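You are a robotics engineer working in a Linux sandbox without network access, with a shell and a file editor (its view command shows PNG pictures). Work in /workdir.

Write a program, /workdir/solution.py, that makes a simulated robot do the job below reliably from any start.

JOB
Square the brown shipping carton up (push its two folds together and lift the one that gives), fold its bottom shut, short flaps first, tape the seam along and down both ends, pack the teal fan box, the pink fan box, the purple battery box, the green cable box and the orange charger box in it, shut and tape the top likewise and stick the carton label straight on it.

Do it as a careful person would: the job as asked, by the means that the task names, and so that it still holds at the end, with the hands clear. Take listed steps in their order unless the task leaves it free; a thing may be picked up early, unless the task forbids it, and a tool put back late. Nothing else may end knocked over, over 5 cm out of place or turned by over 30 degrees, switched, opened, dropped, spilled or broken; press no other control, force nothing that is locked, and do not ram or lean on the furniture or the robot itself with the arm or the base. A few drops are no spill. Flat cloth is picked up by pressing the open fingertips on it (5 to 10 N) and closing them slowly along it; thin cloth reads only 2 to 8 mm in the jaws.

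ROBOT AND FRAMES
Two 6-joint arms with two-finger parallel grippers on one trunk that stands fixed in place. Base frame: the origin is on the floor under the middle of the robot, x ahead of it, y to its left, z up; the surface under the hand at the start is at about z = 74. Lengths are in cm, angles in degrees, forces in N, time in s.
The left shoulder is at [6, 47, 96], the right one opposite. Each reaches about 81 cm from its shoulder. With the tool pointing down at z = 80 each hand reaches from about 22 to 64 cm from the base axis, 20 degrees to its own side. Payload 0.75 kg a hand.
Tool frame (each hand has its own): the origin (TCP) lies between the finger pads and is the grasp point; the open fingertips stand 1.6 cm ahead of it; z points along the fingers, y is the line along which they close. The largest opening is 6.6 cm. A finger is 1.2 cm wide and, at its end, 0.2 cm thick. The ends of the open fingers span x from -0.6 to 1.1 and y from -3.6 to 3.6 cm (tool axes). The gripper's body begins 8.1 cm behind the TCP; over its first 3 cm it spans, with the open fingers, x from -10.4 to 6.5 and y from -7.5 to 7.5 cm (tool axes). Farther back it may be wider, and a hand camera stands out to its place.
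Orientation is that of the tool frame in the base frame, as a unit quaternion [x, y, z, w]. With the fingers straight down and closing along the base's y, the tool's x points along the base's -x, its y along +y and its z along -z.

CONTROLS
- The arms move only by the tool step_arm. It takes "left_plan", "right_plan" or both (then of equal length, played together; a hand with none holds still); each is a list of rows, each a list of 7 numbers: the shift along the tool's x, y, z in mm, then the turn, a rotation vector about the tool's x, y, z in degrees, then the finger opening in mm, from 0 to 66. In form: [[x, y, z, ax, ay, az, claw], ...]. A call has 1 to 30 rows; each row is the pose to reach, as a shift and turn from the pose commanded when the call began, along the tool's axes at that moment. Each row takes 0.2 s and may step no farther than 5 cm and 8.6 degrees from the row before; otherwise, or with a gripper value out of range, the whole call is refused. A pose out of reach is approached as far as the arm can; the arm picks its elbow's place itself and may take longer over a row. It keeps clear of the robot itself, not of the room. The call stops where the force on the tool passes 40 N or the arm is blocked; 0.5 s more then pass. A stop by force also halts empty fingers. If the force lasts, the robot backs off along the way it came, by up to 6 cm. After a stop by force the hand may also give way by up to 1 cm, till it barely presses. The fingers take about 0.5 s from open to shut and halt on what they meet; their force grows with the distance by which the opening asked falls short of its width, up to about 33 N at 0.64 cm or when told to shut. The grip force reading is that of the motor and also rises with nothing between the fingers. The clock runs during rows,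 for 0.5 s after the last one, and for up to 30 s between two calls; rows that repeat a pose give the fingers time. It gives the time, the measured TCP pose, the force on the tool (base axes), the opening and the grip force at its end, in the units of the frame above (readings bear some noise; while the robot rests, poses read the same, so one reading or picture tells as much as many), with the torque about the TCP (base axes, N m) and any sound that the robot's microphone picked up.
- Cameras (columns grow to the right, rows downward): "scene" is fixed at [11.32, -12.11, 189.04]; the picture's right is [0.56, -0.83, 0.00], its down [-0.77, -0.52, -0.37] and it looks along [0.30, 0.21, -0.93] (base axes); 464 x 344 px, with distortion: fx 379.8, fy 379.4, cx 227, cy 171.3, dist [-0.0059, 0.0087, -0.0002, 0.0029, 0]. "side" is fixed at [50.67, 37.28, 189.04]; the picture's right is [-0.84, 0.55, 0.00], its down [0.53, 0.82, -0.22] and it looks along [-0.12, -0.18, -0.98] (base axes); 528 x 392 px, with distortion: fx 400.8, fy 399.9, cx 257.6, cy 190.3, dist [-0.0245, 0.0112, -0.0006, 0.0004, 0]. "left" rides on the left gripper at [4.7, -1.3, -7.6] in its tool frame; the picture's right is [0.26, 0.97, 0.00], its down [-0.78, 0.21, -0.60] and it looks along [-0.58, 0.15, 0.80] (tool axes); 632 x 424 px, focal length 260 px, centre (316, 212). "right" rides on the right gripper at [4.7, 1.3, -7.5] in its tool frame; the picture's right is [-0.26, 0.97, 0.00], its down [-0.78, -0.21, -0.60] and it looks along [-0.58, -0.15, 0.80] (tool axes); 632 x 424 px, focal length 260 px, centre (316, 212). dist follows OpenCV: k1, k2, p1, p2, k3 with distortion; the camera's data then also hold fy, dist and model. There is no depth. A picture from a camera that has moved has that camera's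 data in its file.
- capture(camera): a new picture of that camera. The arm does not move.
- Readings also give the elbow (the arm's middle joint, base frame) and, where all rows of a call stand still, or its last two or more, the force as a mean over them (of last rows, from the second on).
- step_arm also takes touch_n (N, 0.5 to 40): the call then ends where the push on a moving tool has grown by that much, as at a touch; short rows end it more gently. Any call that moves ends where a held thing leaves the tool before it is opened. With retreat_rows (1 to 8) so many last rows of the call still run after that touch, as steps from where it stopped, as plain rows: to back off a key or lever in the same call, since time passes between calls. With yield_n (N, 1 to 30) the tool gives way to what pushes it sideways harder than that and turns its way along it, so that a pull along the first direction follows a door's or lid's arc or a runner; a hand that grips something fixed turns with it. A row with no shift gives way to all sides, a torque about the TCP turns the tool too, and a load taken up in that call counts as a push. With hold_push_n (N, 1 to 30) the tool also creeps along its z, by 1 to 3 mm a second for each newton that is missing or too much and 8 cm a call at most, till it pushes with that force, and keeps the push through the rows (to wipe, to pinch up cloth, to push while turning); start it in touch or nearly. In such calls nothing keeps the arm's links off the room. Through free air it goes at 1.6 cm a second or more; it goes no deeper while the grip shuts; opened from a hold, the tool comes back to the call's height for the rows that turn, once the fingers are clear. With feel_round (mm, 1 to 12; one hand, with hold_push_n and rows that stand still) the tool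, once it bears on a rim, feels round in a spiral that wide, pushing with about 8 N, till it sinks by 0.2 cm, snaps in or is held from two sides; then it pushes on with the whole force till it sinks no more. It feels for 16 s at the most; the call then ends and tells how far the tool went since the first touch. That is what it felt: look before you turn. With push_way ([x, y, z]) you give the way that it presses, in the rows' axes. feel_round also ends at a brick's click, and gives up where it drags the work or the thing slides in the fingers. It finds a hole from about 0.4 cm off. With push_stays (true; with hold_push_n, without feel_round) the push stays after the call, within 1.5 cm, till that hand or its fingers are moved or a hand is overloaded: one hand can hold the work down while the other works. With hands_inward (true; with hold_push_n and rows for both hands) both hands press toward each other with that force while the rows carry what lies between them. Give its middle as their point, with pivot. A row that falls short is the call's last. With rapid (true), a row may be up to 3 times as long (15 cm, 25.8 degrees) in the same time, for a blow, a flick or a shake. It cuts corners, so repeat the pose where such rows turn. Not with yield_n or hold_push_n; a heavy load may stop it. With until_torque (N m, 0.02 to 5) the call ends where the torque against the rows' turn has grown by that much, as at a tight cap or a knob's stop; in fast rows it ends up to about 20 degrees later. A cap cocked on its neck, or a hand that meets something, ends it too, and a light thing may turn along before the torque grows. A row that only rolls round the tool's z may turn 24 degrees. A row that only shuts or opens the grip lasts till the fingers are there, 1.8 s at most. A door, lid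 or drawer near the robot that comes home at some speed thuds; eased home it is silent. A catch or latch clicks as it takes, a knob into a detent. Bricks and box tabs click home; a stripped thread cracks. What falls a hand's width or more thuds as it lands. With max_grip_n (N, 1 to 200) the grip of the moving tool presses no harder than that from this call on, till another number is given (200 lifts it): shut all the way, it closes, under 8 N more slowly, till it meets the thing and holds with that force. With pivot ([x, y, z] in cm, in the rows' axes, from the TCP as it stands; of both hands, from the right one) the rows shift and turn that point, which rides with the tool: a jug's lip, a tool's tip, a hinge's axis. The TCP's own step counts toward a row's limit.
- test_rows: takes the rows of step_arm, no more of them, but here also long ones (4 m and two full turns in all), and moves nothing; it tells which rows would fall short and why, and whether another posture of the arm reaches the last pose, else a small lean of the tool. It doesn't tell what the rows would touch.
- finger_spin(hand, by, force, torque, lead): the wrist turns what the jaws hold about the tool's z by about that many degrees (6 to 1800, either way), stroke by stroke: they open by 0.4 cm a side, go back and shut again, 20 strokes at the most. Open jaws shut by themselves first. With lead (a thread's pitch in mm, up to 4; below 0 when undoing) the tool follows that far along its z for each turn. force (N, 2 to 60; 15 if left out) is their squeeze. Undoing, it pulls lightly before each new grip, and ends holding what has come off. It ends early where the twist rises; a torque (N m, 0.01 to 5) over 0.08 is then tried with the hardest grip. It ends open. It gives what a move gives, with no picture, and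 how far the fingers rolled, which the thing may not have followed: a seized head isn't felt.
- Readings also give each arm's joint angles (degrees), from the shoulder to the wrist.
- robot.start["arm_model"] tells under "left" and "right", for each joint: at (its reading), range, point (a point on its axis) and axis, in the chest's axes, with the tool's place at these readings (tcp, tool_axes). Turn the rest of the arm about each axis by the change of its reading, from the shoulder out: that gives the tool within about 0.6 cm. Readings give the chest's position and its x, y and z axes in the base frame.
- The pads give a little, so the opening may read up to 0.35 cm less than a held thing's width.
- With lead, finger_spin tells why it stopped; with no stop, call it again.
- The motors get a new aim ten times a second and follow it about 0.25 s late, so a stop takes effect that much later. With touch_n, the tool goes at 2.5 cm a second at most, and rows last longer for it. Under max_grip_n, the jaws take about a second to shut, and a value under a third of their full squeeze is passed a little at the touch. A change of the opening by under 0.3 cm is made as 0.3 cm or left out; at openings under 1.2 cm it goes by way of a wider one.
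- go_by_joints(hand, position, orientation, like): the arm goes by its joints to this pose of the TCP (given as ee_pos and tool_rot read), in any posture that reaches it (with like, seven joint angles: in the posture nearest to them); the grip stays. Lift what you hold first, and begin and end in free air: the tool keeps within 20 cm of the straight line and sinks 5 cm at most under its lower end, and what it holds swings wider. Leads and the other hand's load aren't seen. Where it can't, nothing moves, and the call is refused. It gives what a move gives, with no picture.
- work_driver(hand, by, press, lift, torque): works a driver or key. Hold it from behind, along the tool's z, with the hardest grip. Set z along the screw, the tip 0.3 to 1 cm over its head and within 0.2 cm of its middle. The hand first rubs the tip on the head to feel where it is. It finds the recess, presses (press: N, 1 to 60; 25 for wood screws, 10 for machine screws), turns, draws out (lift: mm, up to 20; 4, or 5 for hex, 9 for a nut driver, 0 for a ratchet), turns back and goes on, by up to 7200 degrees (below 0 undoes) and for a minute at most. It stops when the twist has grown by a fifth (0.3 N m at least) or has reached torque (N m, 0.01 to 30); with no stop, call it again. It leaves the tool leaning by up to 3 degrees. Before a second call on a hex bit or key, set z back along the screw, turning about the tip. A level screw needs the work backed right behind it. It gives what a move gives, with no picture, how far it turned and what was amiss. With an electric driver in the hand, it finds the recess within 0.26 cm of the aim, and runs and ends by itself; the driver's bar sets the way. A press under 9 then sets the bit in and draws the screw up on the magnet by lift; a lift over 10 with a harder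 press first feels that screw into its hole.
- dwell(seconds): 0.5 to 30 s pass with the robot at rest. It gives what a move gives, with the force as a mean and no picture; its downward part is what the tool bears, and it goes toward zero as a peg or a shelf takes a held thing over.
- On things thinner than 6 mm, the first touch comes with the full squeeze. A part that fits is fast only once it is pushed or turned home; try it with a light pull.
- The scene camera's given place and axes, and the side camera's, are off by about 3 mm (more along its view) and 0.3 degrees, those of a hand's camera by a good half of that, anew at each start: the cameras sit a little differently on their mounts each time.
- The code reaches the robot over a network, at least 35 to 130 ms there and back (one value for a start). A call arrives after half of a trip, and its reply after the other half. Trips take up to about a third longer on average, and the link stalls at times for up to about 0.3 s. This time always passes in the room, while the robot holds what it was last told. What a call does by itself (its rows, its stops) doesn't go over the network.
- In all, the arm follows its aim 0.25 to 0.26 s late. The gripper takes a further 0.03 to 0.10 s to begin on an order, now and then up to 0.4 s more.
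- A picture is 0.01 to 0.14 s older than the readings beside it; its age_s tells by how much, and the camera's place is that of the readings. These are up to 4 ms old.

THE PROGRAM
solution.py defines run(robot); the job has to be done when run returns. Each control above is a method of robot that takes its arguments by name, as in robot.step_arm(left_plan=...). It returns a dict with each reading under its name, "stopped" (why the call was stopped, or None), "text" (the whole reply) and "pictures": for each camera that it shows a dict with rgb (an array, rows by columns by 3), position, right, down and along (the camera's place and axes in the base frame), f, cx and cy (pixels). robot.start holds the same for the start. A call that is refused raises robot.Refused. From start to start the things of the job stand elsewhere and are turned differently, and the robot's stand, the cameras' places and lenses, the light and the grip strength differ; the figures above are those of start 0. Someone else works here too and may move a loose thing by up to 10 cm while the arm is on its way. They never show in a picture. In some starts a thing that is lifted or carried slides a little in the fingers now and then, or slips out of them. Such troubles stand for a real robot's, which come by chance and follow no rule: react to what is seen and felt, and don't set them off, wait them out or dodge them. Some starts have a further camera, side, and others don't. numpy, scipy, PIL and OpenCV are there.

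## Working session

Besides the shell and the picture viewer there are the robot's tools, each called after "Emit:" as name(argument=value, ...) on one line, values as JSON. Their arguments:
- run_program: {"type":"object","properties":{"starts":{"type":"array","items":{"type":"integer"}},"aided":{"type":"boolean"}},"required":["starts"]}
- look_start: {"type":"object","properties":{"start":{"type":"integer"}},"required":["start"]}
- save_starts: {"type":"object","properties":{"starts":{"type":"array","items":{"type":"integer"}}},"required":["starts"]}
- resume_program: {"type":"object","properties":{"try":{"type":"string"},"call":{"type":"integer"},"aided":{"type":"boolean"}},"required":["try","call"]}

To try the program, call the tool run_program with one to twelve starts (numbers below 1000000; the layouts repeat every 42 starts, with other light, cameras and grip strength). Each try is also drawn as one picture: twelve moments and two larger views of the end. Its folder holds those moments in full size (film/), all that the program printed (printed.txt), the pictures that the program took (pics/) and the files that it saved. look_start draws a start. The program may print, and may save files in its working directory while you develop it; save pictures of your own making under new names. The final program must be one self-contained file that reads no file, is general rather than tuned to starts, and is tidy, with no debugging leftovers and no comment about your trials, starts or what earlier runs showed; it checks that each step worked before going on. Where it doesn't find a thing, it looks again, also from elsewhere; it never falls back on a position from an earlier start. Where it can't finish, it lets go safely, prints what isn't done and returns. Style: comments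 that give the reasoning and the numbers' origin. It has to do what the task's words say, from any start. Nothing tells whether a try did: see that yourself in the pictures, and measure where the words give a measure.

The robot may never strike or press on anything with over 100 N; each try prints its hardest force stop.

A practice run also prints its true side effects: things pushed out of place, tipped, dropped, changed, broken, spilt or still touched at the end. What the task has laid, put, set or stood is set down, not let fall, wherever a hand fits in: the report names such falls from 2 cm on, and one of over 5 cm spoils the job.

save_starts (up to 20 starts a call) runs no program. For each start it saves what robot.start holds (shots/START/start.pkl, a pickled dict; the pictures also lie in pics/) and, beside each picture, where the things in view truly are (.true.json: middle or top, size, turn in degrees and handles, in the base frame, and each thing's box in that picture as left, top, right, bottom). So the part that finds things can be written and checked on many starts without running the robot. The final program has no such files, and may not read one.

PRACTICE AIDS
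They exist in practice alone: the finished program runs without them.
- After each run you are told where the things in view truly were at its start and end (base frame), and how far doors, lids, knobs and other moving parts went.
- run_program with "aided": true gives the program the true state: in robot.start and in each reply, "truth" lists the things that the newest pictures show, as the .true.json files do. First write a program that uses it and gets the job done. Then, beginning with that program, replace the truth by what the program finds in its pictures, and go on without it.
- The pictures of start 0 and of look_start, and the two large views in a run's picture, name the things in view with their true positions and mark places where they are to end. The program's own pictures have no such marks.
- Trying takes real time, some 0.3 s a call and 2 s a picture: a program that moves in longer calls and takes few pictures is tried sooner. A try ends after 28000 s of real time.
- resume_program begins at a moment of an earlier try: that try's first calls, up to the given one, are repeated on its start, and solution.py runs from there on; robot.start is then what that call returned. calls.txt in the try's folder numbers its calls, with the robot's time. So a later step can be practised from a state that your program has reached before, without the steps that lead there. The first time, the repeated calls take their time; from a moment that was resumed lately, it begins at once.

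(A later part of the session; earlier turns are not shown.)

View /workdir/tmp/sheet.png

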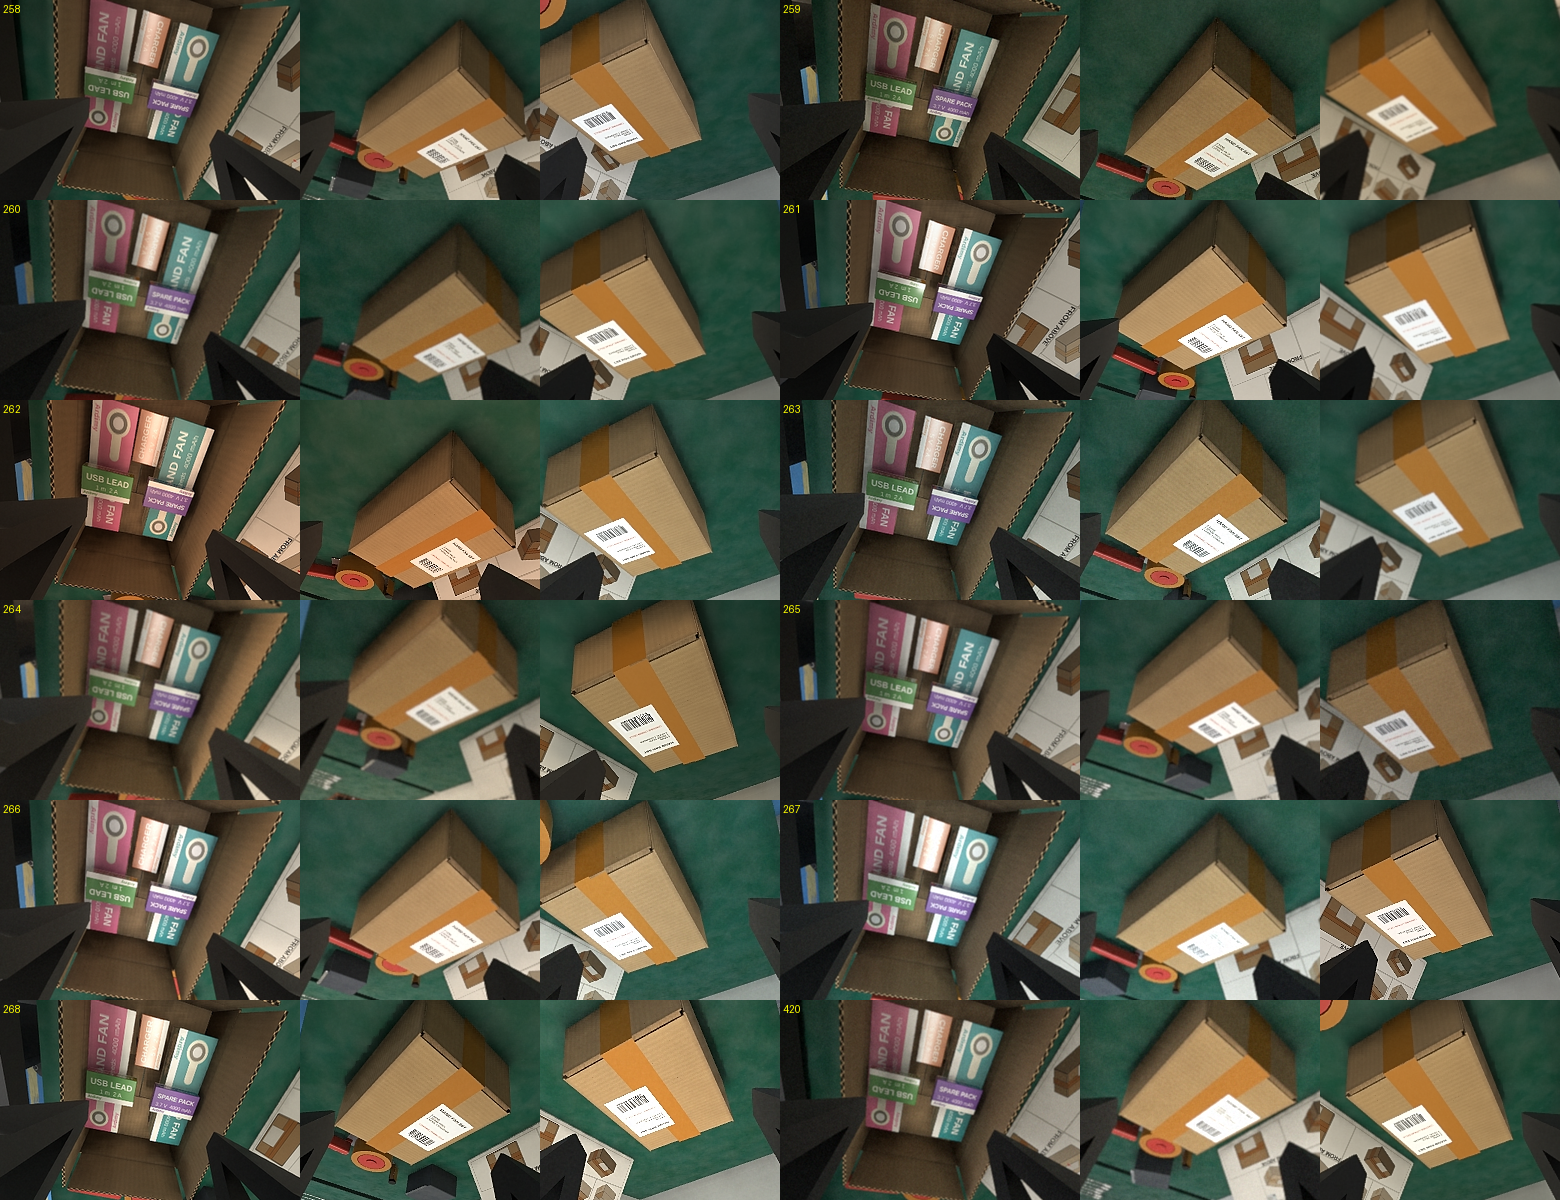

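View /workdir/tmp/sheet2.png

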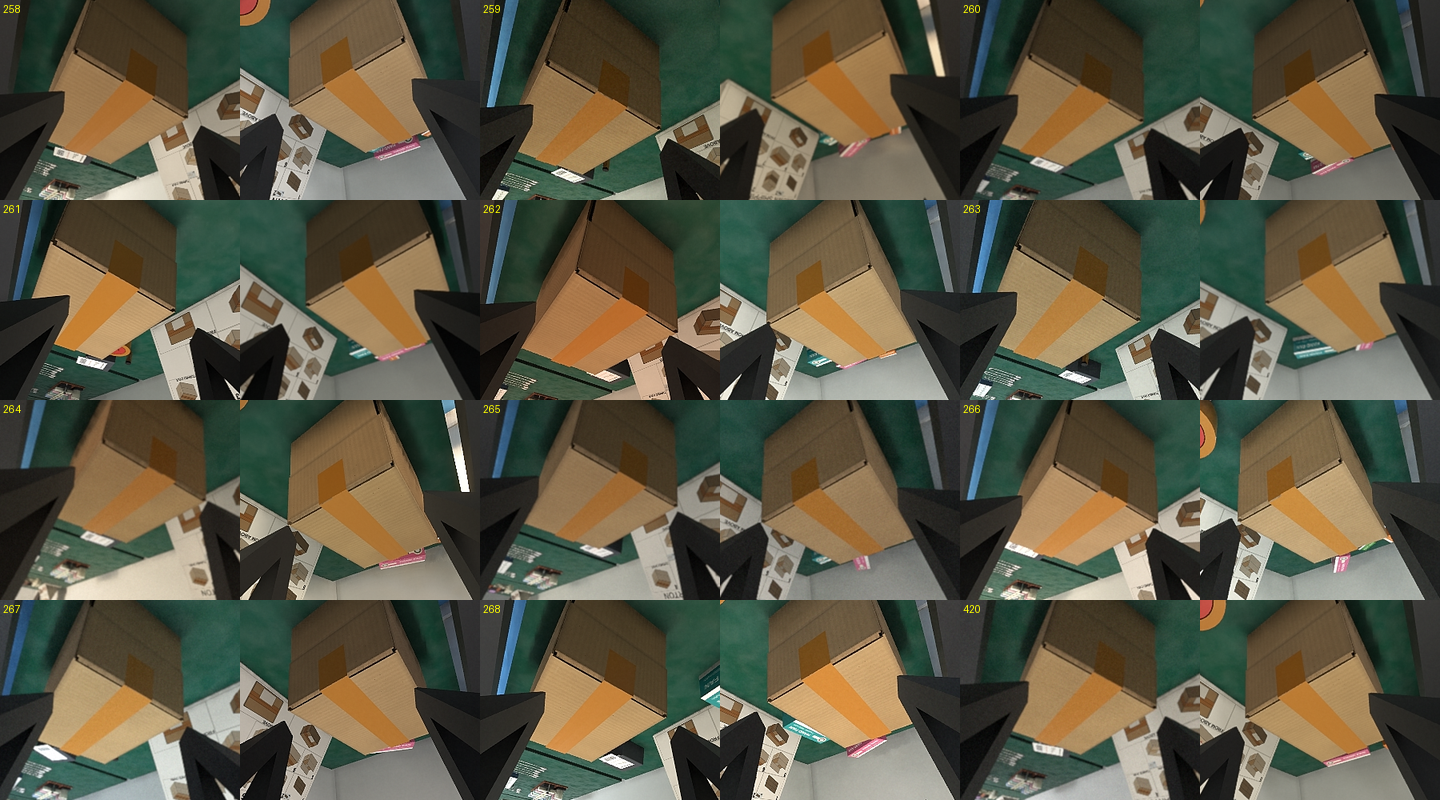

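Emit:
run_program(starts=[269,270,271,272,273,274,275,276,277,278,279,280])

```text
start 269: the program ran to its end; ended at 1066 s after 710 calls; force stops 0; side effects: none; picture: runs/180_start269/film.png
truly, at the start (base frame, cm): brown shipping carton middle [36.2, 12.0, 74.2], turned -94.0 degrees; teal fan box middle [48.9, 31.9, 77.3], turned -178.0 degrees; brown shipping carton inside top [31.7, 12.4, 83.3], turned -94.0 degrees; pink fan box middle [51.9, 47.7, 77.3], turned -61.0 degrees; purple battery box middle [27.9, 32.0, 75.2], turned 135.0 degrees; green cable box middle [25.9, 43.4, 75.2], turned -89.0 degrees; orange charger box middle [37.4, 48.0, 75.7], turned -45.0 degrees; carton label middle [58.7, -40.3, 81.5], turned -97.0 degrees; brown shipping carton back bottom flap middle [25.3, -5.2, 75.2], turned to 0.0 degrees (shut 90.0, open 0.0); brown shipping carton back wall middle [34.9, -5.9, 75.2], turned to 178.0 degrees (shut 90.0, open 0.0); brown shipping carton front bottom flap middle [26.5, 12.7, 74.2], turned to 0.0 degrees (shut 90.0, open 0.0); brown shipping carton right bottom flap middle [25.4, -8.8, 74.5], turned to -0.0 degrees (shut 90.0, open 0.0); brown shipping carton left bottom flap middle [27.2, 16.2, 74.9], turned to 0.0 degrees (shut 90.0, open 0.0); brown shipping carton right wall middle [34.6, -9.4, 74.5], turned to 2.0 degrees (shut 90.0, open 0.0); brown shipping carton left wall middle [36.4, 15.5, 74.9], turned to 2.0 degrees (shut 90.0, open 0.0); brown shipping carton back top flap middle [44.5, -6.6, 75.2], turned to 0.0 degrees (shut 90.0, open 0.0)
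truly, at the end (base frame, cm): brown shipping carton middle [49.3, 3.5, 79.2], turned -96.0 degrees; carton label middle [44.9, 3.8, 84.5], turned -6.0 degrees; brown shipping carton right top flap middle [39.3, -3.9, 83.9], turned to 90.0 degrees (shut 90.0, open 0.0); brown shipping carton left top flap middle [41.0, 12.3, 83.9], turned to 90.0 degrees (shut 90.0, open 0.0); brown shipping carton right wall middle [38.9, -8.4, 79.2], turned to 89.0 degrees (shut 90.0, open 0.0); brown shipping carton left wall middle [41.4, 16.8, 79.2], turned to 89.0 degrees (shut 90.0, open 0.0); brown shipping carton back top flap middle [35.6, 4.5, 84.3], turned to 90.1 degrees (shut 90.0, open 0.0); brown shipping carton back wall middle [31.0, 5.0, 79.2], turned to 91.0 degrees (shut 90.0, open 0.0); brown shipping carton front top flap middle [44.8, 3.9, 84.3], turned to 90.3 degrees (shut 90.0, open 0.0); red tape gun middle [49.6, -27.2, 76.9], turned -1.0 degrees
truly, parts that move: brown shipping carton back bottom flap turns from 90 (shut) to 0 (open) degrees: 0 at the start, -1.4 to 90.3 on the way, 90 at the end; brown shipping carton back wall turns from 90 (shut) to 0 (open) degrees: 178 at the start, 45 to 178 on the way, 91 at the end; brown shipping carton front bottom flap turns from 90 (shut) to 0 (open) degrees: 0 at the start, 0 to 90.3 on the way, 90 at the end; brown shipping carton right bottom flap turns from 90 (shut) to 0 (open) degrees: -0 at the start, -1.2 to 110.2 on the way, 89.7 at the end; brown shipping carton left bottom flap turns from 90 (shut) to 0 (open) degrees: 0 at the start, -0.8 to 109.7 on the way, 89.8 at the end; brown shipping carton right wall turns from 90 (shut) to 0 (open) degrees: 2 at the start, 2 to 135 on the way, 89 at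 the end; brown shipping carton left wall turns from 90 (shut) to 0 (open) degrees: 2 at the start, 2 to 135 on the way, 89 at the end; brown shipping carton back top flap turns from 90 (shut) to 0 (open) degrees: 0 at the start, -18.1 to 90.3 on the way, 90.1 at the end
While taping, the arm was stopped: stopped in row 6 (right hand): the held thing left the tool; the commanded pose is now the measured one.
While putting the tape gun back, the tape gun is nowhere to be seen.
While packing the teal box, the fingers missed the teal box.
The carton is packed and labelled.

start 270: the program ran to its end; ended at 917 s after 583 calls; force stops 0; side effects: none; picture: runs/180_start270/film.png
truly, at the start (base frame, cm): teal fan box middle [46.1, 33.6, 77.3], turned 7.0 degrees; brown shipping carton inside top [27.0, 11.6, 83.3], turned -86.0 degrees; pink fan box middle [47.3, 42.6, 77.3], turned 2.0 degrees; purple battery box middle [37.8, 52.5, 75.2], turned 69.0 degrees; green cable box middle [24.9, 30.9, 75.2], turned 73.0 degrees; orange charger box middle [28.4, 48.0, 75.7], turned -68.0 degrees; carton label middle [61.4, -36.2, 81.5], turned -89.0 degrees; red tape gun middle [39.7, -25.9, 76.9], turned 13.0 degrees; label feeder middle [64.0, -36.1, 77.7], turned -89.0 degrees; brown shipping carton left top flap middle [40.4, 16.1, 74.9], turned to 0.0 degrees (shut 90.0, open 0.0); brown shipping carton left wall middle [31.2, 15.4, 74.9], turned to 2.0 degrees (shut 90.0, open 0.0); brown shipping carton front top flap middle [41.0, 12.6, 74.2], turned to 0.0 degrees (shut 90.0, open 0.0); wide plug middle [46.8, -79.4, 74.4], turned -90.0 degrees
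truly, at the end (base frame, cm): brown shipping carton middle [48.9, 3.8, 79.2], turned -95.0 degrees; carton label middle [44.8, 3.9, 84.5], turned -5.0 degrees; brown shipping carton right top flap middle [39.0, -3.7, 83.9], turned to 90.0 degrees (shut 90.0, open 0.0); brown shipping carton left top flap middle [40.4, 12.5, 83.9], turned to 90.0 degrees (shut 90.0, open 0.0); brown shipping carton right wall middle [38.7, -8.2, 79.2], turned to 89.2 degrees (shut 90.0, open 0.0); brown shipping carton left wall middle [40.7, 17.1, 79.2], turned to 89.2 degrees (shut 90.0, open 0.0); red tape gun middle [39.5, -25.9, 76.9], turned 15.0 degrees; brown shipping carton back top flap middle [35.1, 4.7, 84.3], turned to 90.3 degrees (shut 90.0, open 0.0); brown shipping carton back wall middle [30.5, 5.0, 79.2], turned to 90.8 degrees (shut 90.0, open 0.0); brown shipping carton front top flap middle [44.3, 4.1, 84.3], turned to 90.3 degrees (shut 90.0, open 0.0)
truly, parts that move: brown shipping carton left top flap turns from 90 (shut) to 0 (open) degrees: 0 at the start, -1.1 to 105.9 on the way, 90 at the end; brown shipping carton left wall turns from 90 (shut) to 0 (open) degrees: 2 at the start, 2 to 135 on the way, 89.2 at the end; brown shipping carton front top flap turns from 90 (shut) to 0 (open) degrees: 0 at the start, -16.4 to 90.3 on the way, 90.3 at the end; brown shipping carton left bottom flap turns from 90 (shut) to 0 (open) degrees: 0 at the start, -1.5 to 109.7 on the way, 89.7 at the end; brown shipping carton right wall turns from 90 (shut) to 0 (open) degrees: 2 at the start, 2 to 135 on the way, 89.2 at the end; brown shipping carton front bottom flap turns from 90 (shut) to 0 (open) degrees: 0 at the start, -1.2 to 90.3 on the way, 89.9 at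 the end; brown shipping carton right bottom flap turns from 90 (shut) to 0 (open) degrees: -0 at the start, -1.6 to 110.5 on the way, 89.8 at the end; brown shipping carton back wall turns from 90 (shut) to 0 (open) degrees: 178 at the start, 45 to 178 on the way, 90.8 at the end
The carton is packed and labelled.

start 271: the program ran to its end; ended at 930 s after 586 calls; force stops 0; side effects: none; picture: runs/180_start271/film.png
truly, at the start (base frame, cm): teal fan box middle [45.7, 33.6, 77.3], turned -8.0 degrees; brown shipping carton inside top [27.3, 11.2, 83.3], turned -72.0 degrees; pink fan box middle [48.6, 43.6, 77.3], turned -180.0 degrees; purple battery box middle [26.1, 30.7, 75.2], turned 2.0 degrees; green cable box middle [37.1, 53.9, 75.2], turned 174.0 degrees; orange charger box middle [30.5, 41.6, 75.7], turned 69.0 degrees; carton label middle [44.3, -43.5, 81.5], turned -124.0 degrees; brown shipping carton front bottom flap middle [22.4, 9.5, 74.2], turned to 0.0 degrees (shut 90.0, open 0.0); brown shipping carton left bottom flap middle [21.6, 13.0, 74.9], turned to 0.0 degrees (shut 90.0, open 0.0); brown shipping carton left wall middle [30.4, 15.9, 74.9], turned to 2.0 degrees (shut 90.0, open 0.0); brown shipping carton back bottom flap middle [28.1, -7.5, 75.2], turned to 0.0 degrees (shut 90.0, open 0.0); brown shipping carton back wall middle [37.2, -4.5, 75.2], turned to 178.0 degrees (shut 90.0, open 0.0); brown shipping carton right bottom flap middle [29.6, -10.7, 74.5], turned to -0.0 degrees (shut 90.0, open 0.0); brown shipping carton right wall middle [38.4, -7.8, 74.5], turned to 2.0 degrees (shut 90.0, open 0.0); brown shipping carton front top flap middle [40.7, 15.6, 74.2], turned to 0.0 degrees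 (shut 90.0, open 0.0); brown shipping carton left top flap middle [39.2, 18.8, 74.9], turned to 0.0 degrees (shut 90.0, open 0.0)
truly, at the end (base frame, cm): brown shipping carton middle [49.9, 1.7, 79.2], turned -99.0 degrees; carton label middle [45.3, 2.4, 84.5], turned -9.0 degrees; brown shipping carton right top flap middle [39.5, -4.8, 83.9], turned to 90.0 degrees (shut 90.0, open 0.0); brown shipping carton left top flap middle [42.1, 11.2, 83.9], turned to 90.0 degrees (shut 90.0, open 0.0); brown shipping carton right wall middle [38.7, -9.3, 79.2], turned to 89.9 degrees (shut 90.0, open 0.0); brown shipping carton left wall middle [42.9, 15.7, 79.2], turned to 89.9 degrees (shut 90.0, open 0.0); brown shipping carton back top flap middle [36.2, 3.9, 84.3], turned to 90.3 degrees (shut 90.0, open 0.0); brown shipping carton front top flap middle [45.3, 2.4, 84.3], turned to 90.3 degrees (shut 90.0, open 0.0); red tape gun middle [46.0, -23.1, 76.9], turned 6.0 degrees; brown shipping carton back wall middle [31.7, 4.7, 79.2], turned to 90.1 degrees (shut 90.0, open 0.0); label feeder middle [46.5, -44.9, 77.7], turned -124.0 degrees
truly, parts that move: brown shipping carton front bottom flap turns from 90 (shut) to 0 (open) degrees: 0 at the start, 0 to 90.5 on the way, 90.1 at the end; brown shipping carton left bottom flap turns from 90 (shut) to 0 (open) degrees: 0 at the start, -0.2 to 109.7 on the way, 89.8 at the end; brown shipping carton left wall turns from 90 (shut) to 0 (open) degrees: 2 at the start, 2 to 135 on the way, 89.9 at the end; brown shipping carton back bottom flap turns from 90 (shut) to 0 (open) degrees: 0 at the start, -1.4 to 90.3 on the way, 90 at the end; brown shipping carton back wall turns from 90 (shut) to 0 (open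) degrees: 178 at the start, 45 to 178 on the way, 90.1 at the end; brown shipping carton right bottom flap turns from 90 (shut) to 0 (open) degrees: -0 at the start, -0.5 to 110.8 on the way, 89.7 at the end; brown shipping carton right wall turns from 90 (shut) to 0 (open) degrees: 2 at the start, 2 to 135 on the way, 89.9 at the end; brown shipping carton front top flap turns from 90 (shut) to 0 (open) degrees: 0 at the start, -18.2 to 90.3 on the way, 90.3 at the end
The carton is packed and labelled.

start 272: the program ran to its end; ended at 904 s after 575 calls; force stops 0; side effects: none; picture: runs/180_start272/film.png
truly, at the start (base frame, cm): brown shipping carton middle [44.6, 14.6, 74.2], turned -90.0 degrees; teal fan box middle [46.2, 33.0, 77.3], turned 5.0 degrees; brown shipping carton inside top [40.1, 14.6, 83.3], turned -90.0 degrees; pink fan box middle [55.2, 44.0, 77.3], turned 12.0 degrees; purple battery box middle [30.4, 35.3, 75.2], turned -31.0 degrees; green cable box middle [38.2, 48.9, 75.2], turned 84.0 degrees; orange charger box middle [25.2, 48.3, 75.7], turned -69.0 degrees; carton label middle [47.8, -43.0, 81.5], turned -79.0 degrees; brown shipping carton back bottom flap middle [34.9, -3.4, 75.2], turned to 0.0 degrees (shut 90.0, open 0.0); brown shipping carton right bottom flap middle [35.3, -6.9, 74.5], turned to -0.0 degrees (shut 90.0, open 0.0); brown shipping carton back wall middle [44.6, -3.4, 75.2], turned to 178.0 degrees (shut 90.0, open 0.0); brown shipping carton front bottom flap middle [34.9, 14.6, 74.2], turned to 0.0 degrees (shut 90.0, open 0.0); brown shipping carton left bottom flap middle [35.3, 18.1, 74.9], turned to 0.0 degrees (shut 90.0, open 0.0); brown shipping carton back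 top flap middle [54.2, -3.4, 75.2], turned to 0.0 degrees (shut 90.0, open 0.0); brown shipping carton left wall middle [44.5, 18.1, 74.9], turned to 2.0 degrees (shut 90.0, open 0.0); brown shipping carton right top flap middle [53.8, -6.9, 74.5], turned to -0.0 degrees (shut 90.0, open 0.0)
truly, at the end (base frame, cm): brown shipping carton middle [49.4, 1.4, 79.2], turned -99.0 degrees; carton label middle [45.1, 2.6, 84.5], turned -9.0 degrees; brown shipping carton right top flap middle [39.2, -4.9, 83.9], turned to 90.0 degrees (shut 90.0, open 0.0); brown shipping carton right wall middle [38.3, -9.4, 79.2], turned to 91.3 degrees (shut 90.0, open 0.0); brown shipping carton left top flap middle [41.6, 11.2, 83.9], turned to 90.0 degrees (shut 90.0, open 0.0); brown shipping carton left wall middle [42.4, 15.7, 79.2], turned to 91.3 degrees (shut 90.0, open 0.0); brown shipping carton back top flap middle [35.8, 4.1, 84.3], turned to 90.3 degrees (shut 90.0, open 0.0); red tape gun middle [40.9, -25.5, 76.9], turned 9.0 degrees; brown shipping carton front top flap middle [44.9, 2.2, 84.3], turned to 90.3 degrees (shut 90.0, open 0.0); brown shipping carton back wall middle [31.3, 4.8, 79.2], turned to 88.7 degrees (shut 90.0, open 0.0); brown shipping carton back bottom flap middle [35.8, 4.1, 74.2], turned to 90.0 degrees (shut 90.0, open 0.0); label feeder middle [50.3, -42.5, 77.7], turned -79.0 degrees
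truly, parts that move: brown shipping carton back bottom flap turns from 90 (shut) to 0 (open) degrees: 0 at the start, -1.5 to 90.3 on the way, 90 at the end; brown shipping carton right bottom flap turns from 90 (shut) to 0 (open) degrees: -0 at the start, -2.8 to 110.5 on the way, 89.7 at the end; brown shipping carton back wall turns from 90 (shut) to 0 (open) degrees: 178 at the start, 45 to 178 on the way, 88.7 at the end; brown shipping carton front bottom flap turns from 90 (shut) to 0 (open) degrees: 0 at the start, 0 to 90.3 on the way, 90 at the end; brown shipping carton left bottom flap turns from 90 (shut) to 0 (open) degrees: 0 at the start, -0.6 to 109.6 on the way, 89.8 at the end; brown shipping carton back top flap turns from 90 (shut) to 0 (open) degrees: 0 at the start, -19.3 to 90.3 on the way, 90.3 at the end; brown shipping carton left wall turns from 90 (shut) to 0 (open) degrees: 2 at the start, 2 to 135 on the way, 91.3 at the end; brown shipping carton right top flap turns from 90 (shut) to 0 (open) degrees: -0 at the start, -0.5 to 105.9 on the way, 90 at the end
The carton is packed and labelled.

start 273: the program ran to its end; ended at 1020 s after 628 calls; force stops 1, the hardest at 47 N; side effects: none; picture: runs/180_start273/film.png
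truly, at the start (base frame, cm): brown shipping carton middle [39.0, 19.0, 74.2], turned -90.0 degrees; teal fan box middle [48.0, 38.5, 77.3], turned 0.0 degrees; brown shipping carton inside top [34.5, 19.0, 83.3], turned -90.0 degrees; pink fan box middle [51.7, 56.1, 77.3], turned -19.0 degrees; purple battery box middle [31.0, 35.1, 75.2], turned 14.0 degrees; green cable box middle [25.3, 45.4, 75.2], turned -104.0 degrees; orange charger box middle [30.8, 59.0, 75.7], turned -15.0 degrees; carton label middle [49.5, -34.0, 81.5], turned -90.0 degrees; brown shipping carton back wall middle [39.0, 1.0, 75.2], turned to 178.0 degrees (shut 90.0, open 0.0); brown shipping carton back bottom flap middle [29.4, 1.0, 75.2], turned to 0.0 degrees (shut 90.0, open 0.0); brown shipping carton right wall middle [39.0, -2.5, 74.5], turned to 2.0 degrees (shut 90.0, open 0.0); brown shipping carton right bottom flap middle [29.8, -2.5, 74.5], turned to -0.0 degrees (shut 90.0, open 0.0); brown shipping carton back top flap middle [48.6, 1.0, 75.2], turned to 0.0 degrees (shut 90.0, open 0.0); brown shipping carton left wall middle [39.0, 22.5, 74.9], turned to 2.0 degrees (shut 90.0, open 0.0); brown shipping carton left bottom flap middle [29.8, 22.5, 74.9], turned to 0.0 degrees (shut 90.0, open 0.0); red tape gun middle [40.4, -21.1, 76.9], turned 10.0 degrees
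truly, at the end (base frame, cm): brown shipping carton middle [53.8, 1.0, 79.2], turned -99.0 degrees; carton label middle [49.1, 2.0, 84.5], turned -9.0 degrees; brown shipping carton right top flap middle [43.5, -5.5, 83.9], turned to 90.0 degrees (shut 90.0, open 0.0); brown shipping carton right wall middle [42.8, -10.1, 79.2], turned to 90.3 degrees (shut 90.0, open 0.0); brown shipping carton left top flap middle [45.9, 10.5, 83.9], turned to 90.0 degrees (shut 90.0, open 0.0); red tape gun middle [40.6, -21.0, 76.9], turned 10.0 degrees; brown shipping carton back top flap middle [40.2, 3.2, 84.3], turned to 90.3 degrees (shut 90.0, open 0.0); brown shipping carton left wall middle [46.6, 15.0, 79.2], turned to 90.3 degrees (shut 90.0, open 0.0); brown shipping carton back wall middle [35.6, 3.9, 79.2], turned to 89.7 degrees (shut 90.0, open 0.0); brown shipping carton front top flap middle [49.3, 1.7, 84.3], turned to 90.3 degrees (shut 90.0, open 0.0); label feeder middle [52.1, -34.0, 77.7], turned -90.0 degrees
truly, parts that move: brown shipping carton back wall turns from 90 (shut) to 0 (open) degrees: 178 at the start, 45 to 178 on the way, 89.7 at the end; brown shipping carton back bottom flap turns from 90 (shut) to 0 (open) degrees: 0 at the start, -1.7 to 90.3 on the way, 90 at the end; brown shipping carton right wall turns from 90 (shut) to 0 (open) degrees: 2 at the start, 2 to 135 on the way, 90.3 at the end; brown shipping carton right bottom flap turns from 90 (shut) to 0 (open) degrees: -0 at the start, -0.9 to 110.5 on the way, 89.8 at the end; brown shipping carton back top flap turns from 90 (shut) to 0 (open) degrees: 0 at the start, -18.4 to 90.3 on the way, 90.3 at the end; brown shipping carton left wall turns from 90 (shut) to 0 (open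) degrees: 2 at the start, 2 to 135 on the way, 90.3 at the end; brown shipping carton left bottom flap turns from 90 (shut) to 0 (open) degrees: 0 at the start, -0.8 to 110 on the way, 89.8 at the end; brown shipping carton front bottom flap turns from 90 (shut) to 0 (open) degrees: 0 at the start, 0 to 90.3 on the way, 90 at the end
While taping, the arm was stopped: stopped in row 6 (right hand): the held thing left the tool; the commanded pose is now the measured one.
While putting the tape gun back, the arm was stopped: stopped in row 4 (left hand): the force on the tool passed its limit at 47 N (the readings are from after the stop); the commanded pose is now the measured one.
The carton is packed and labelled.

start 274: the program ran to its end; ended at 889 s after 572 calls; force stops 0; side effects: none; picture: runs/180_start274/film.png
truly, at the start (base frame, cm): brown shipping carton middle [39.0, 14.0, 74.2], turned -90.0 degrees; teal fan box middle [58.7, 33.1, 77.3], turned 5.0 degrees; brown shipping carton inside top [34.5, 14.0, 83.3], turned -90.0 degrees; pink fan box middle [47.8, 47.9, 77.3], turned -51.0 degrees; purple battery box middle [28.7, 53.2, 75.2], turned -166.0 degrees; green cable box middle [25.9, 36.0, 75.2], turned 63.0 degrees; orange charger box middle [31.5, 46.4, 75.7], turned 1.0 degrees; carton label middle [49.5, -39.0, 81.5], turned -90.0 degrees; label feeder middle [52.1, -39.0, 77.7], turned -90.0 degrees; red tape gun middle [40.4, -26.1, 76.9], turned 10.0 degrees; brown shipping carton left wall middle [39.0, 17.5, 74.9], turned to 2.0 degrees (shut 90.0, open 0.0); brown shipping carton left bottom flap middle [29.8, 17.5, 74.9], turned to 0.0 degrees (shut 90.0, open 0.0); wide plug middle [46.8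, -79.4, 74.4], turned -90.0 degrees
truly, at the end (base frame, cm): brown shipping carton middle [53.2, 0.8, 79.2], turned -98.0 degrees; carton label middle [49.1, 1.7, 84.5], turned -9.0 degrees; brown shipping carton right top flap middle [43.0, -5.9, 83.9], turned to 90.0 degrees (shut 90.0, open 0.0); brown shipping carton right wall middle [42.3, -10.4, 79.2], turned to 90.6 degrees (shut 90.0, open 0.0); brown shipping carton left top flap middle [45.2, 10.2, 83.9], turned to 90.0 degrees (shut 90.0, open 0.0); red tape gun middle [40.8, -25.8, 76.9], turned 11.0 degrees; brown shipping carton back top flap middle [39.6, 2.9, 84.3], turned to 90.3 degrees (shut 90.0, open 0.0); brown shipping carton left wall middle [45.9, 14.7, 79.2], turned to 90.6 degrees (shut 90.0, open 0.0); brown shipping carton back wall middle [35.1, 3.6, 79.2], turned to 89.4 degrees (shut 90.0, open 0.0); brown shipping carton front top flap middle [48.7, 1.4, 84.3], turned to 90.3 degrees (shut 90.0, open 0.0); label feeder middle [52.1, -39.0, 77.7], turned -90.0 degrees
truly, parts that move: brown shipping carton left wall turns from 90 (shut) to 0 (open) degrees: 2 at the start, 2 to 135 on the way, 90.6 at the end; brown shipping carton left bottom flap turns from 90 (shut) to 0 (open) degrees: 0 at the start, -1.2 to 110 on the way, 89.8 at the end; brown shipping carton front bottom flap turns from 90 (shut) to 0 (open) degrees: 0 at the start, 0 to 90.3 on the way, 90 at the end; brown shipping carton right bottom flap turns from 90 (shut) to 0 (open) degrees: -0 at the start, -0.9 to 110.8 on the way, 89.8 at the end; brown shipping carton left top flap turns from 90 (shut) to 0 (open) degrees: 0 at the start, -0.5 to 105.8 on the way, 90 at the end; brown shipping carton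 right wall turns from 90 (shut) to 0 (open) degrees: 2 at the start, 2 to 135 on the way, 90.6 at the end; brown shipping carton back bottom flap turns from 90 (shut) to 0 (open) degrees: 0 at the start, -1.4 to 90.3 on the way, 90 at the end; brown shipping carton back wall turns from 90 (shut) to 0 (open) degrees: 178 at the start, 45 to 178 on the way, 89.4 at the end
The carton is packed and labelled.

start 275: the program ran to its end; ended at 920 s after 586 calls; force stops 0; side effects: none; picture: runs/180_start275/film.png
truly, at the start (base frame, cm): brown shipping carton middle [42.6, 12.1, 74.2], turned -91.0 degrees; teal fan box middle [50.1, 54.1, 77.3], turned -167.0 degrees; brown shipping carton inside top [38.1, 12.2, 83.3], turned -91.0 degrees; pink fan box middle [62.3, 39.1, 77.3], turned 9.0 degrees; purple battery box middle [34.7, 33.2, 75.2], turned 146.0 degrees; green cable box middle [58.3, 26.6, 75.2], turned 139.0 degrees; orange charger box middle [29.1, 50.3, 75.7], turned 5.0 degrees; carton label middle [61.1, -25.5, 81.5], turned -85.0 degrees; brown shipping carton back bottom flap middle [32.8, -5.8, 75.2], turned to 0.0 degrees (shut 90.0, open 0.0); brown shipping carton front bottom flap middle [32.9, 12.2, 74.2], turned to 0.0 degrees (shut 90.0, open 0.0); brown shipping carton right bottom flap middle [33.1, -9.3, 74.5], turned to -0.0 degrees (shut 90.0, open 0.0); brown shipping carton left bottom flap middle [33.3, 15.7, 74.9], turned to 0.0 degrees (shut 90.0, open 0.0); brown shipping carton back wall middle [42.4, -5.9, 75.2], turned to 178.0 degrees (shut 90.0, open 0.0); brown shipping carton right wall middle [42.4, -9.4, 74.5], turned to 2.0 degrees (shut 90.0, open 0.0); brown shipping carton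 left wall middle [42.6, 15.6, 74.9], turned to 2.0 degrees (shut 90.0, open 0.0); brown shipping carton back top flap middle [52.0, -6.0, 75.2], turned to 0.0 degrees (shut 90.0, open 0.0)
truly, at the end (base frame, cm): brown shipping carton middle [49.1, 2.4, 79.2], turned -99.0 degrees; carton label middle [44.5, 3.4, 84.5], turned -9.0 degrees; brown shipping carton right top flap middle [38.7, -4.4, 83.9], turned to 90.0 degrees (shut 90.0, open 0.0); brown shipping carton left top flap middle [41.3, 11.6, 83.9], turned to 90.0 degrees (shut 90.0, open 0.0); brown shipping carton right wall middle [38.1, -8.9, 79.2], turned to 88.5 degrees (shut 90.0, open 0.0); red tape gun middle [37.3, -26.8, 76.9], turned 5.0 degrees; brown shipping carton left wall middle [41.9, 16.1, 79.2], turned to 88.5 degrees (shut 90.0, open 0.0); brown shipping carton back top flap middle [35.4, 4.1, 84.3], turned to 90.0 degrees (shut 90.0, open 0.0); brown shipping carton front top flap middle [44.6, 3.1, 84.3], turned to 90.3 degrees (shut 90.0, open 0.0); brown shipping carton back wall middle [30.9, 4.8, 79.2], turned to 91.5 degrees (shut 90.0, open 0.0)
truly, parts that move: brown shipping carton back bottom flap turns from 90 (shut) to 0 (open) degrees: 0 at the start, -0.5 to 90.3 on the way, 90 at the end; brown shipping carton front bottom flap turns from 90 (shut) to 0 (open) degrees: 0 at the start, 0 to 90.3 on the way, 90 at the end; brown shipping carton right bottom flap turns from 90 (shut) to 0 (open) degrees: -0 at the start, -2 to 110.6 on the way, 89.7 at the end; brown shipping carton left bottom flap turns from 90 (shut) to 0 (open) degrees: 0 at the start, -1.3 to 109.4 on the way, 89.8 at the end; brown shipping carton back wall turns from 90 (shut) to 0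 (open) degrees: 178 at the start, 45 to 178 on the way, 91.5 at the end; brown shipping carton right wall turns from 90 (shut) to 0 (open) degrees: 2 at the start, 2 to 135 on the way, 88.5 at the end; brown shipping carton left wall turns from 90 (shut) to 0 (open) degrees: 2 at the start, 2 to 135 on the way, 88.5 at the end; brown shipping carton back top flap turns from 90 (shut) to 0 (open) degrees: 0 at the start, -17.5 to 90.3 on the way, 90 at the end
The carton is packed and labelled.

start 276: the program ran to its end; ended at 937 s after 569 calls; force stops 0; side effects: none; picture: runs/180_start276/film.png
truly, at the start (base frame, cm): brown shipping carton middle [39.0, 14.0, 74.2], turned -90.0 degrees; teal fan box middle [49.2, 36.1, 77.3], turned -32.0 degrees; brown shipping carton inside top [34.5, 14.0, 83.3], turned -90.0 degrees; pink fan box middle [49.4, 51.7, 77.3], turned 173.0 degrees; purple battery box middle [31.0, 32.2, 75.2], turned 0.0 degrees; green cable box middle [31.0, 39.2, 75.2], turned -3.0 degrees; orange charger box middle [32.6, 52.9, 75.7], turned -156.0 degrees; carton label middle [49.5, -39.0, 81.5], turned -90.0 degrees; brown shipping carton back bottom flap middle [29.4, -4.0, 75.2], turned to 0.0 degrees (shut 90.0, open 0.0); brown shipping carton right bottom flap middle [29.8, -7.5, 74.5], turned to -0.0 degrees (shut 90.0, open 0.0); brown shipping carton back wall middle [39.0, -4.0, 75.2], turned to 178.0 degrees (shut 90.0, open 0.0); brown shipping carton front bottom flap middle [29.4, 14.0, 74.2], turned to 0.0 degrees (shut 90.0, open 0.0); brown shipping carton right wall middle [39.0, -7.5, 74.5], turned to 2.0 degrees (shut 90.0, open 0.0); brown shipping carton left bottom flap middle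 [29.8, 17.5, 74.9], turned to 0.0 degrees (shut 90.0, open 0.0); brown shipping carton left wall middle [39.0, 17.5, 74.9], turned to 2.0 degrees (shut 90.0, open 0.0); brown shipping carton back top flap middle [48.6, -4.0, 75.2], turned to 0.0 degrees (shut 90.0, open 0.0)
truly, at the end (base frame, cm): brown shipping carton middle [53.6, 1.1, 79.2], turned -97.0 degrees; carton label middle [48.7, 1.9, 84.5], turned -7.0 degrees; brown shipping carton right top flap middle [43.5, -5.8, 83.9], turned to 90.0 degrees (shut 90.0, open 0.0); brown shipping carton right wall middle [42.9, -10.3, 79.2], turned to 90.1 degrees (shut 90.0, open 0.0); brown shipping carton left top flap middle [45.5, 10.3, 83.9], turned to 90.0 degrees (shut 90.0, open 0.0); brown shipping carton back top flap middle [39.9, 2.9, 84.3], turned to 90.2 degrees (shut 90.0, open 0.0); red tape gun middle [41.5, -25.4, 76.9], turned 11.0 degrees; brown shipping carton left wall middle [46.0, 14.8, 79.2], turned to 90.1 degrees (shut 90.0, open 0.0); brown shipping carton back wall middle [35.4, 3.4, 79.2], turned to 89.9 degrees (shut 90.0, open 0.0); brown shipping carton front top flap middle [49.1, 1.7, 84.3], turned to 90.3 degrees (shut 90.0, open 0.0); label feeder middle [52.1, -39.0, 77.7], turned -90.0 degrees
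truly, parts that move: brown shipping carton back bottom flap turns from 90 (shut) to 0 (open) degrees: 0 at the start, -1.5 to 90.3 on the way, 90 at the end; brown shipping carton right bottom flap turns from 90 (shut) to 0 (open) degrees: -0 at the start, -0.6 to 110.5 on the way, 89.7 at the end; brown shipping carton back wall turns from 90 (shut) to 0 (open) degrees: 178 at the start, 45 to 178 on the way, 89.9 at the end; brown shipping carton front bottom flap turns from 90 (shut) to 0 (open) degrees: 0 at the start, -0.6 to 90.3 on the way, 90 at the end; brown shipping carton right wall turns from 90 (shut) to 0 (open) degrees: 2 at the start, 2 to 135 on the way, 90.1 at the end; brown shipping carton left bottom flap turns from 90 (shut) to 0 (open) degrees: 0 at the start, -1.2 to 110.1 on the way, 89.8 at the end; brown shipping carton left wall turns from 90 (shut) to 0 (open) degrees: 2 at the start, 2 to 135 on the way, 90.1 at the end; brown shipping carton back top flap turns from 90 (shut) to 0 (open) degrees: 0 at the start, -17 to 90.3 on the way, 90.2 at the end
The carton is packed and labelled.

start 277: the program ran to its end; ended at 907 s after 568 calls; force stops 0; side effects: none; picture: runs/180_start277/film.png
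truly, at the start (base frame, cm): brown shipping carton middle [38.3, 12.8, 74.2], turned -84.0 degrees; teal fan box middle [54.3, 32.3, 77.3], turned 171.0 degrees; brown shipping carton inside top [33.9, 12.4, 83.3], turned -84.0 degrees; pink fan box middle [52.7, 43.4, 77.3], turned 1.0 degrees; purple battery box middle [35.8, 53.7, 75.2], turned 169.0 degrees; green cable box middle [37.4, 43.0, 75.2], turned -31.0 degrees; orange charger box middle [58.5, 52.3, 75.7], turned -20.0 degrees; carton label middle [58.7, -41.5, 81.5], turned -113.0 degrees; brown shipping carton back bottom flap middle [30.7, -6.1, 75.2], turned to 0.0 degrees (shut 90.0, open 0.0); brown shipping carton front bottom flap middle [28.7, 11.8, 74.2], turned to 0.0 degrees (shut 90.0, open 0.0); brown shipping carton left bottom flap middle [28.7, 15.3, 74.9], turned to 0.0 degrees (shut 90.0, open 0.0); brown shipping carton back wall middle [40.2, -5.0, 75.2], turned to 178.0 degrees (shut 90.0, open 0.0); brown shipping carton left wall middle [37.9, 16.3, 74.9], turned to 2.0 degrees (shut 90.0, open 0.0); brown shipping carton back top flap middle [49.8, -4.0, 75.2], turned to 0.0 degrees (shut 90.0, open 0.0); brown shipping carton front top flap middle [47.9, 13.9, 74.2], turned to 0.0 degrees (shut 90.0, open 0.0); brown shipping carton left top flap middle [47.1, 17.3, 74.9], turned to 0.0 degrees (shut 90.0, open 0.0)
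truly, at the end (base frame, cm): brown shipping carton middle [53.1, 2.0, 79.2], turned -97.0 degrees; carton label middle [49.0, 2.4, 84.5], turned -8.0 degrees; brown shipping carton right top flap middle [43.0, -4.9, 83.9], turned to 90.0 degrees (shut 90.0, open 0.0); brown shipping carton right wall middle [42.4, -9.5, 79.2], turned to 90.1 degrees (shut 90.0, open 0.0); brown shipping carton left top flap middle [45.0, 11.2, 83.9], turned to 90.0 degrees (shut 90.0, open 0.0); brown shipping carton back top flap middle [39.5, 3.7, 84.3], turned to 90.3 degrees (shut 90.0, open 0.0); brown shipping carton left wall middle [45.6, 15.7, 79.2], turned to 90.1 degrees (shut 90.0, open 0.0); brown shipping carton back wall middle [34.9, 4.3, 79.2], turned to 89.9 degrees (shut 90.0, open 0.0); brown shipping carton front top flap middle [48.6, 2.5, 84.3], turned to 90.3 degrees (shut 90.0, open 0.0); red tape gun middle [48.2, -25.7, 76.9], turned 9.0 degrees
truly, parts that move: brown shipping carton back bottom flap turns from 90 (shut) to 0 (open) degrees: 0 at the start, -1.1 to 90.3 on the way, 90 at the end; brown shipping carton front bottom flap turns from 90 (shut) to 0 (open) degrees: 0 at the start, 0 to 90.3 on the way, 90 at the end; brown shipping carton left bottom flap turns from 90 (shut) to 0 (open) degrees: 0 at the start, -1.8 to 109.5 on the way, 89.8 at the end; brown shipping carton back wall turns from 90 (shut) to 0 (open) degrees: 178 at the start, 45 to 178 on the way, 89.9 at the end; brown shipping carton left wall turns from 90 (shut) to 0 (open) degrees: 2 at the start, 2 to 135 on the way, 90.1 at the end; brown shipping carton back top flap turns from 90 (shut) to 0 (open) degrees: 0 at the start, -18.3 to 90.3 on the way, 90.3 at the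 end; brown shipping carton front top flap turns from 90 (shut) to 0 (open) degrees: 0 at the start, -17 to 90.3 on the way, 90.3 at the end; brown shipping carton left top flap turns from 90 (shut) to 0 (open) degrees: 0 at the start, -0.6 to 105.9 on the way, 90 at the end
The carton is packed and labelled.

start 278: the program ran to its end; ended at 950 s after 584 calls; force stops 0; side effects: none; picture: runs/180_start278/film.png
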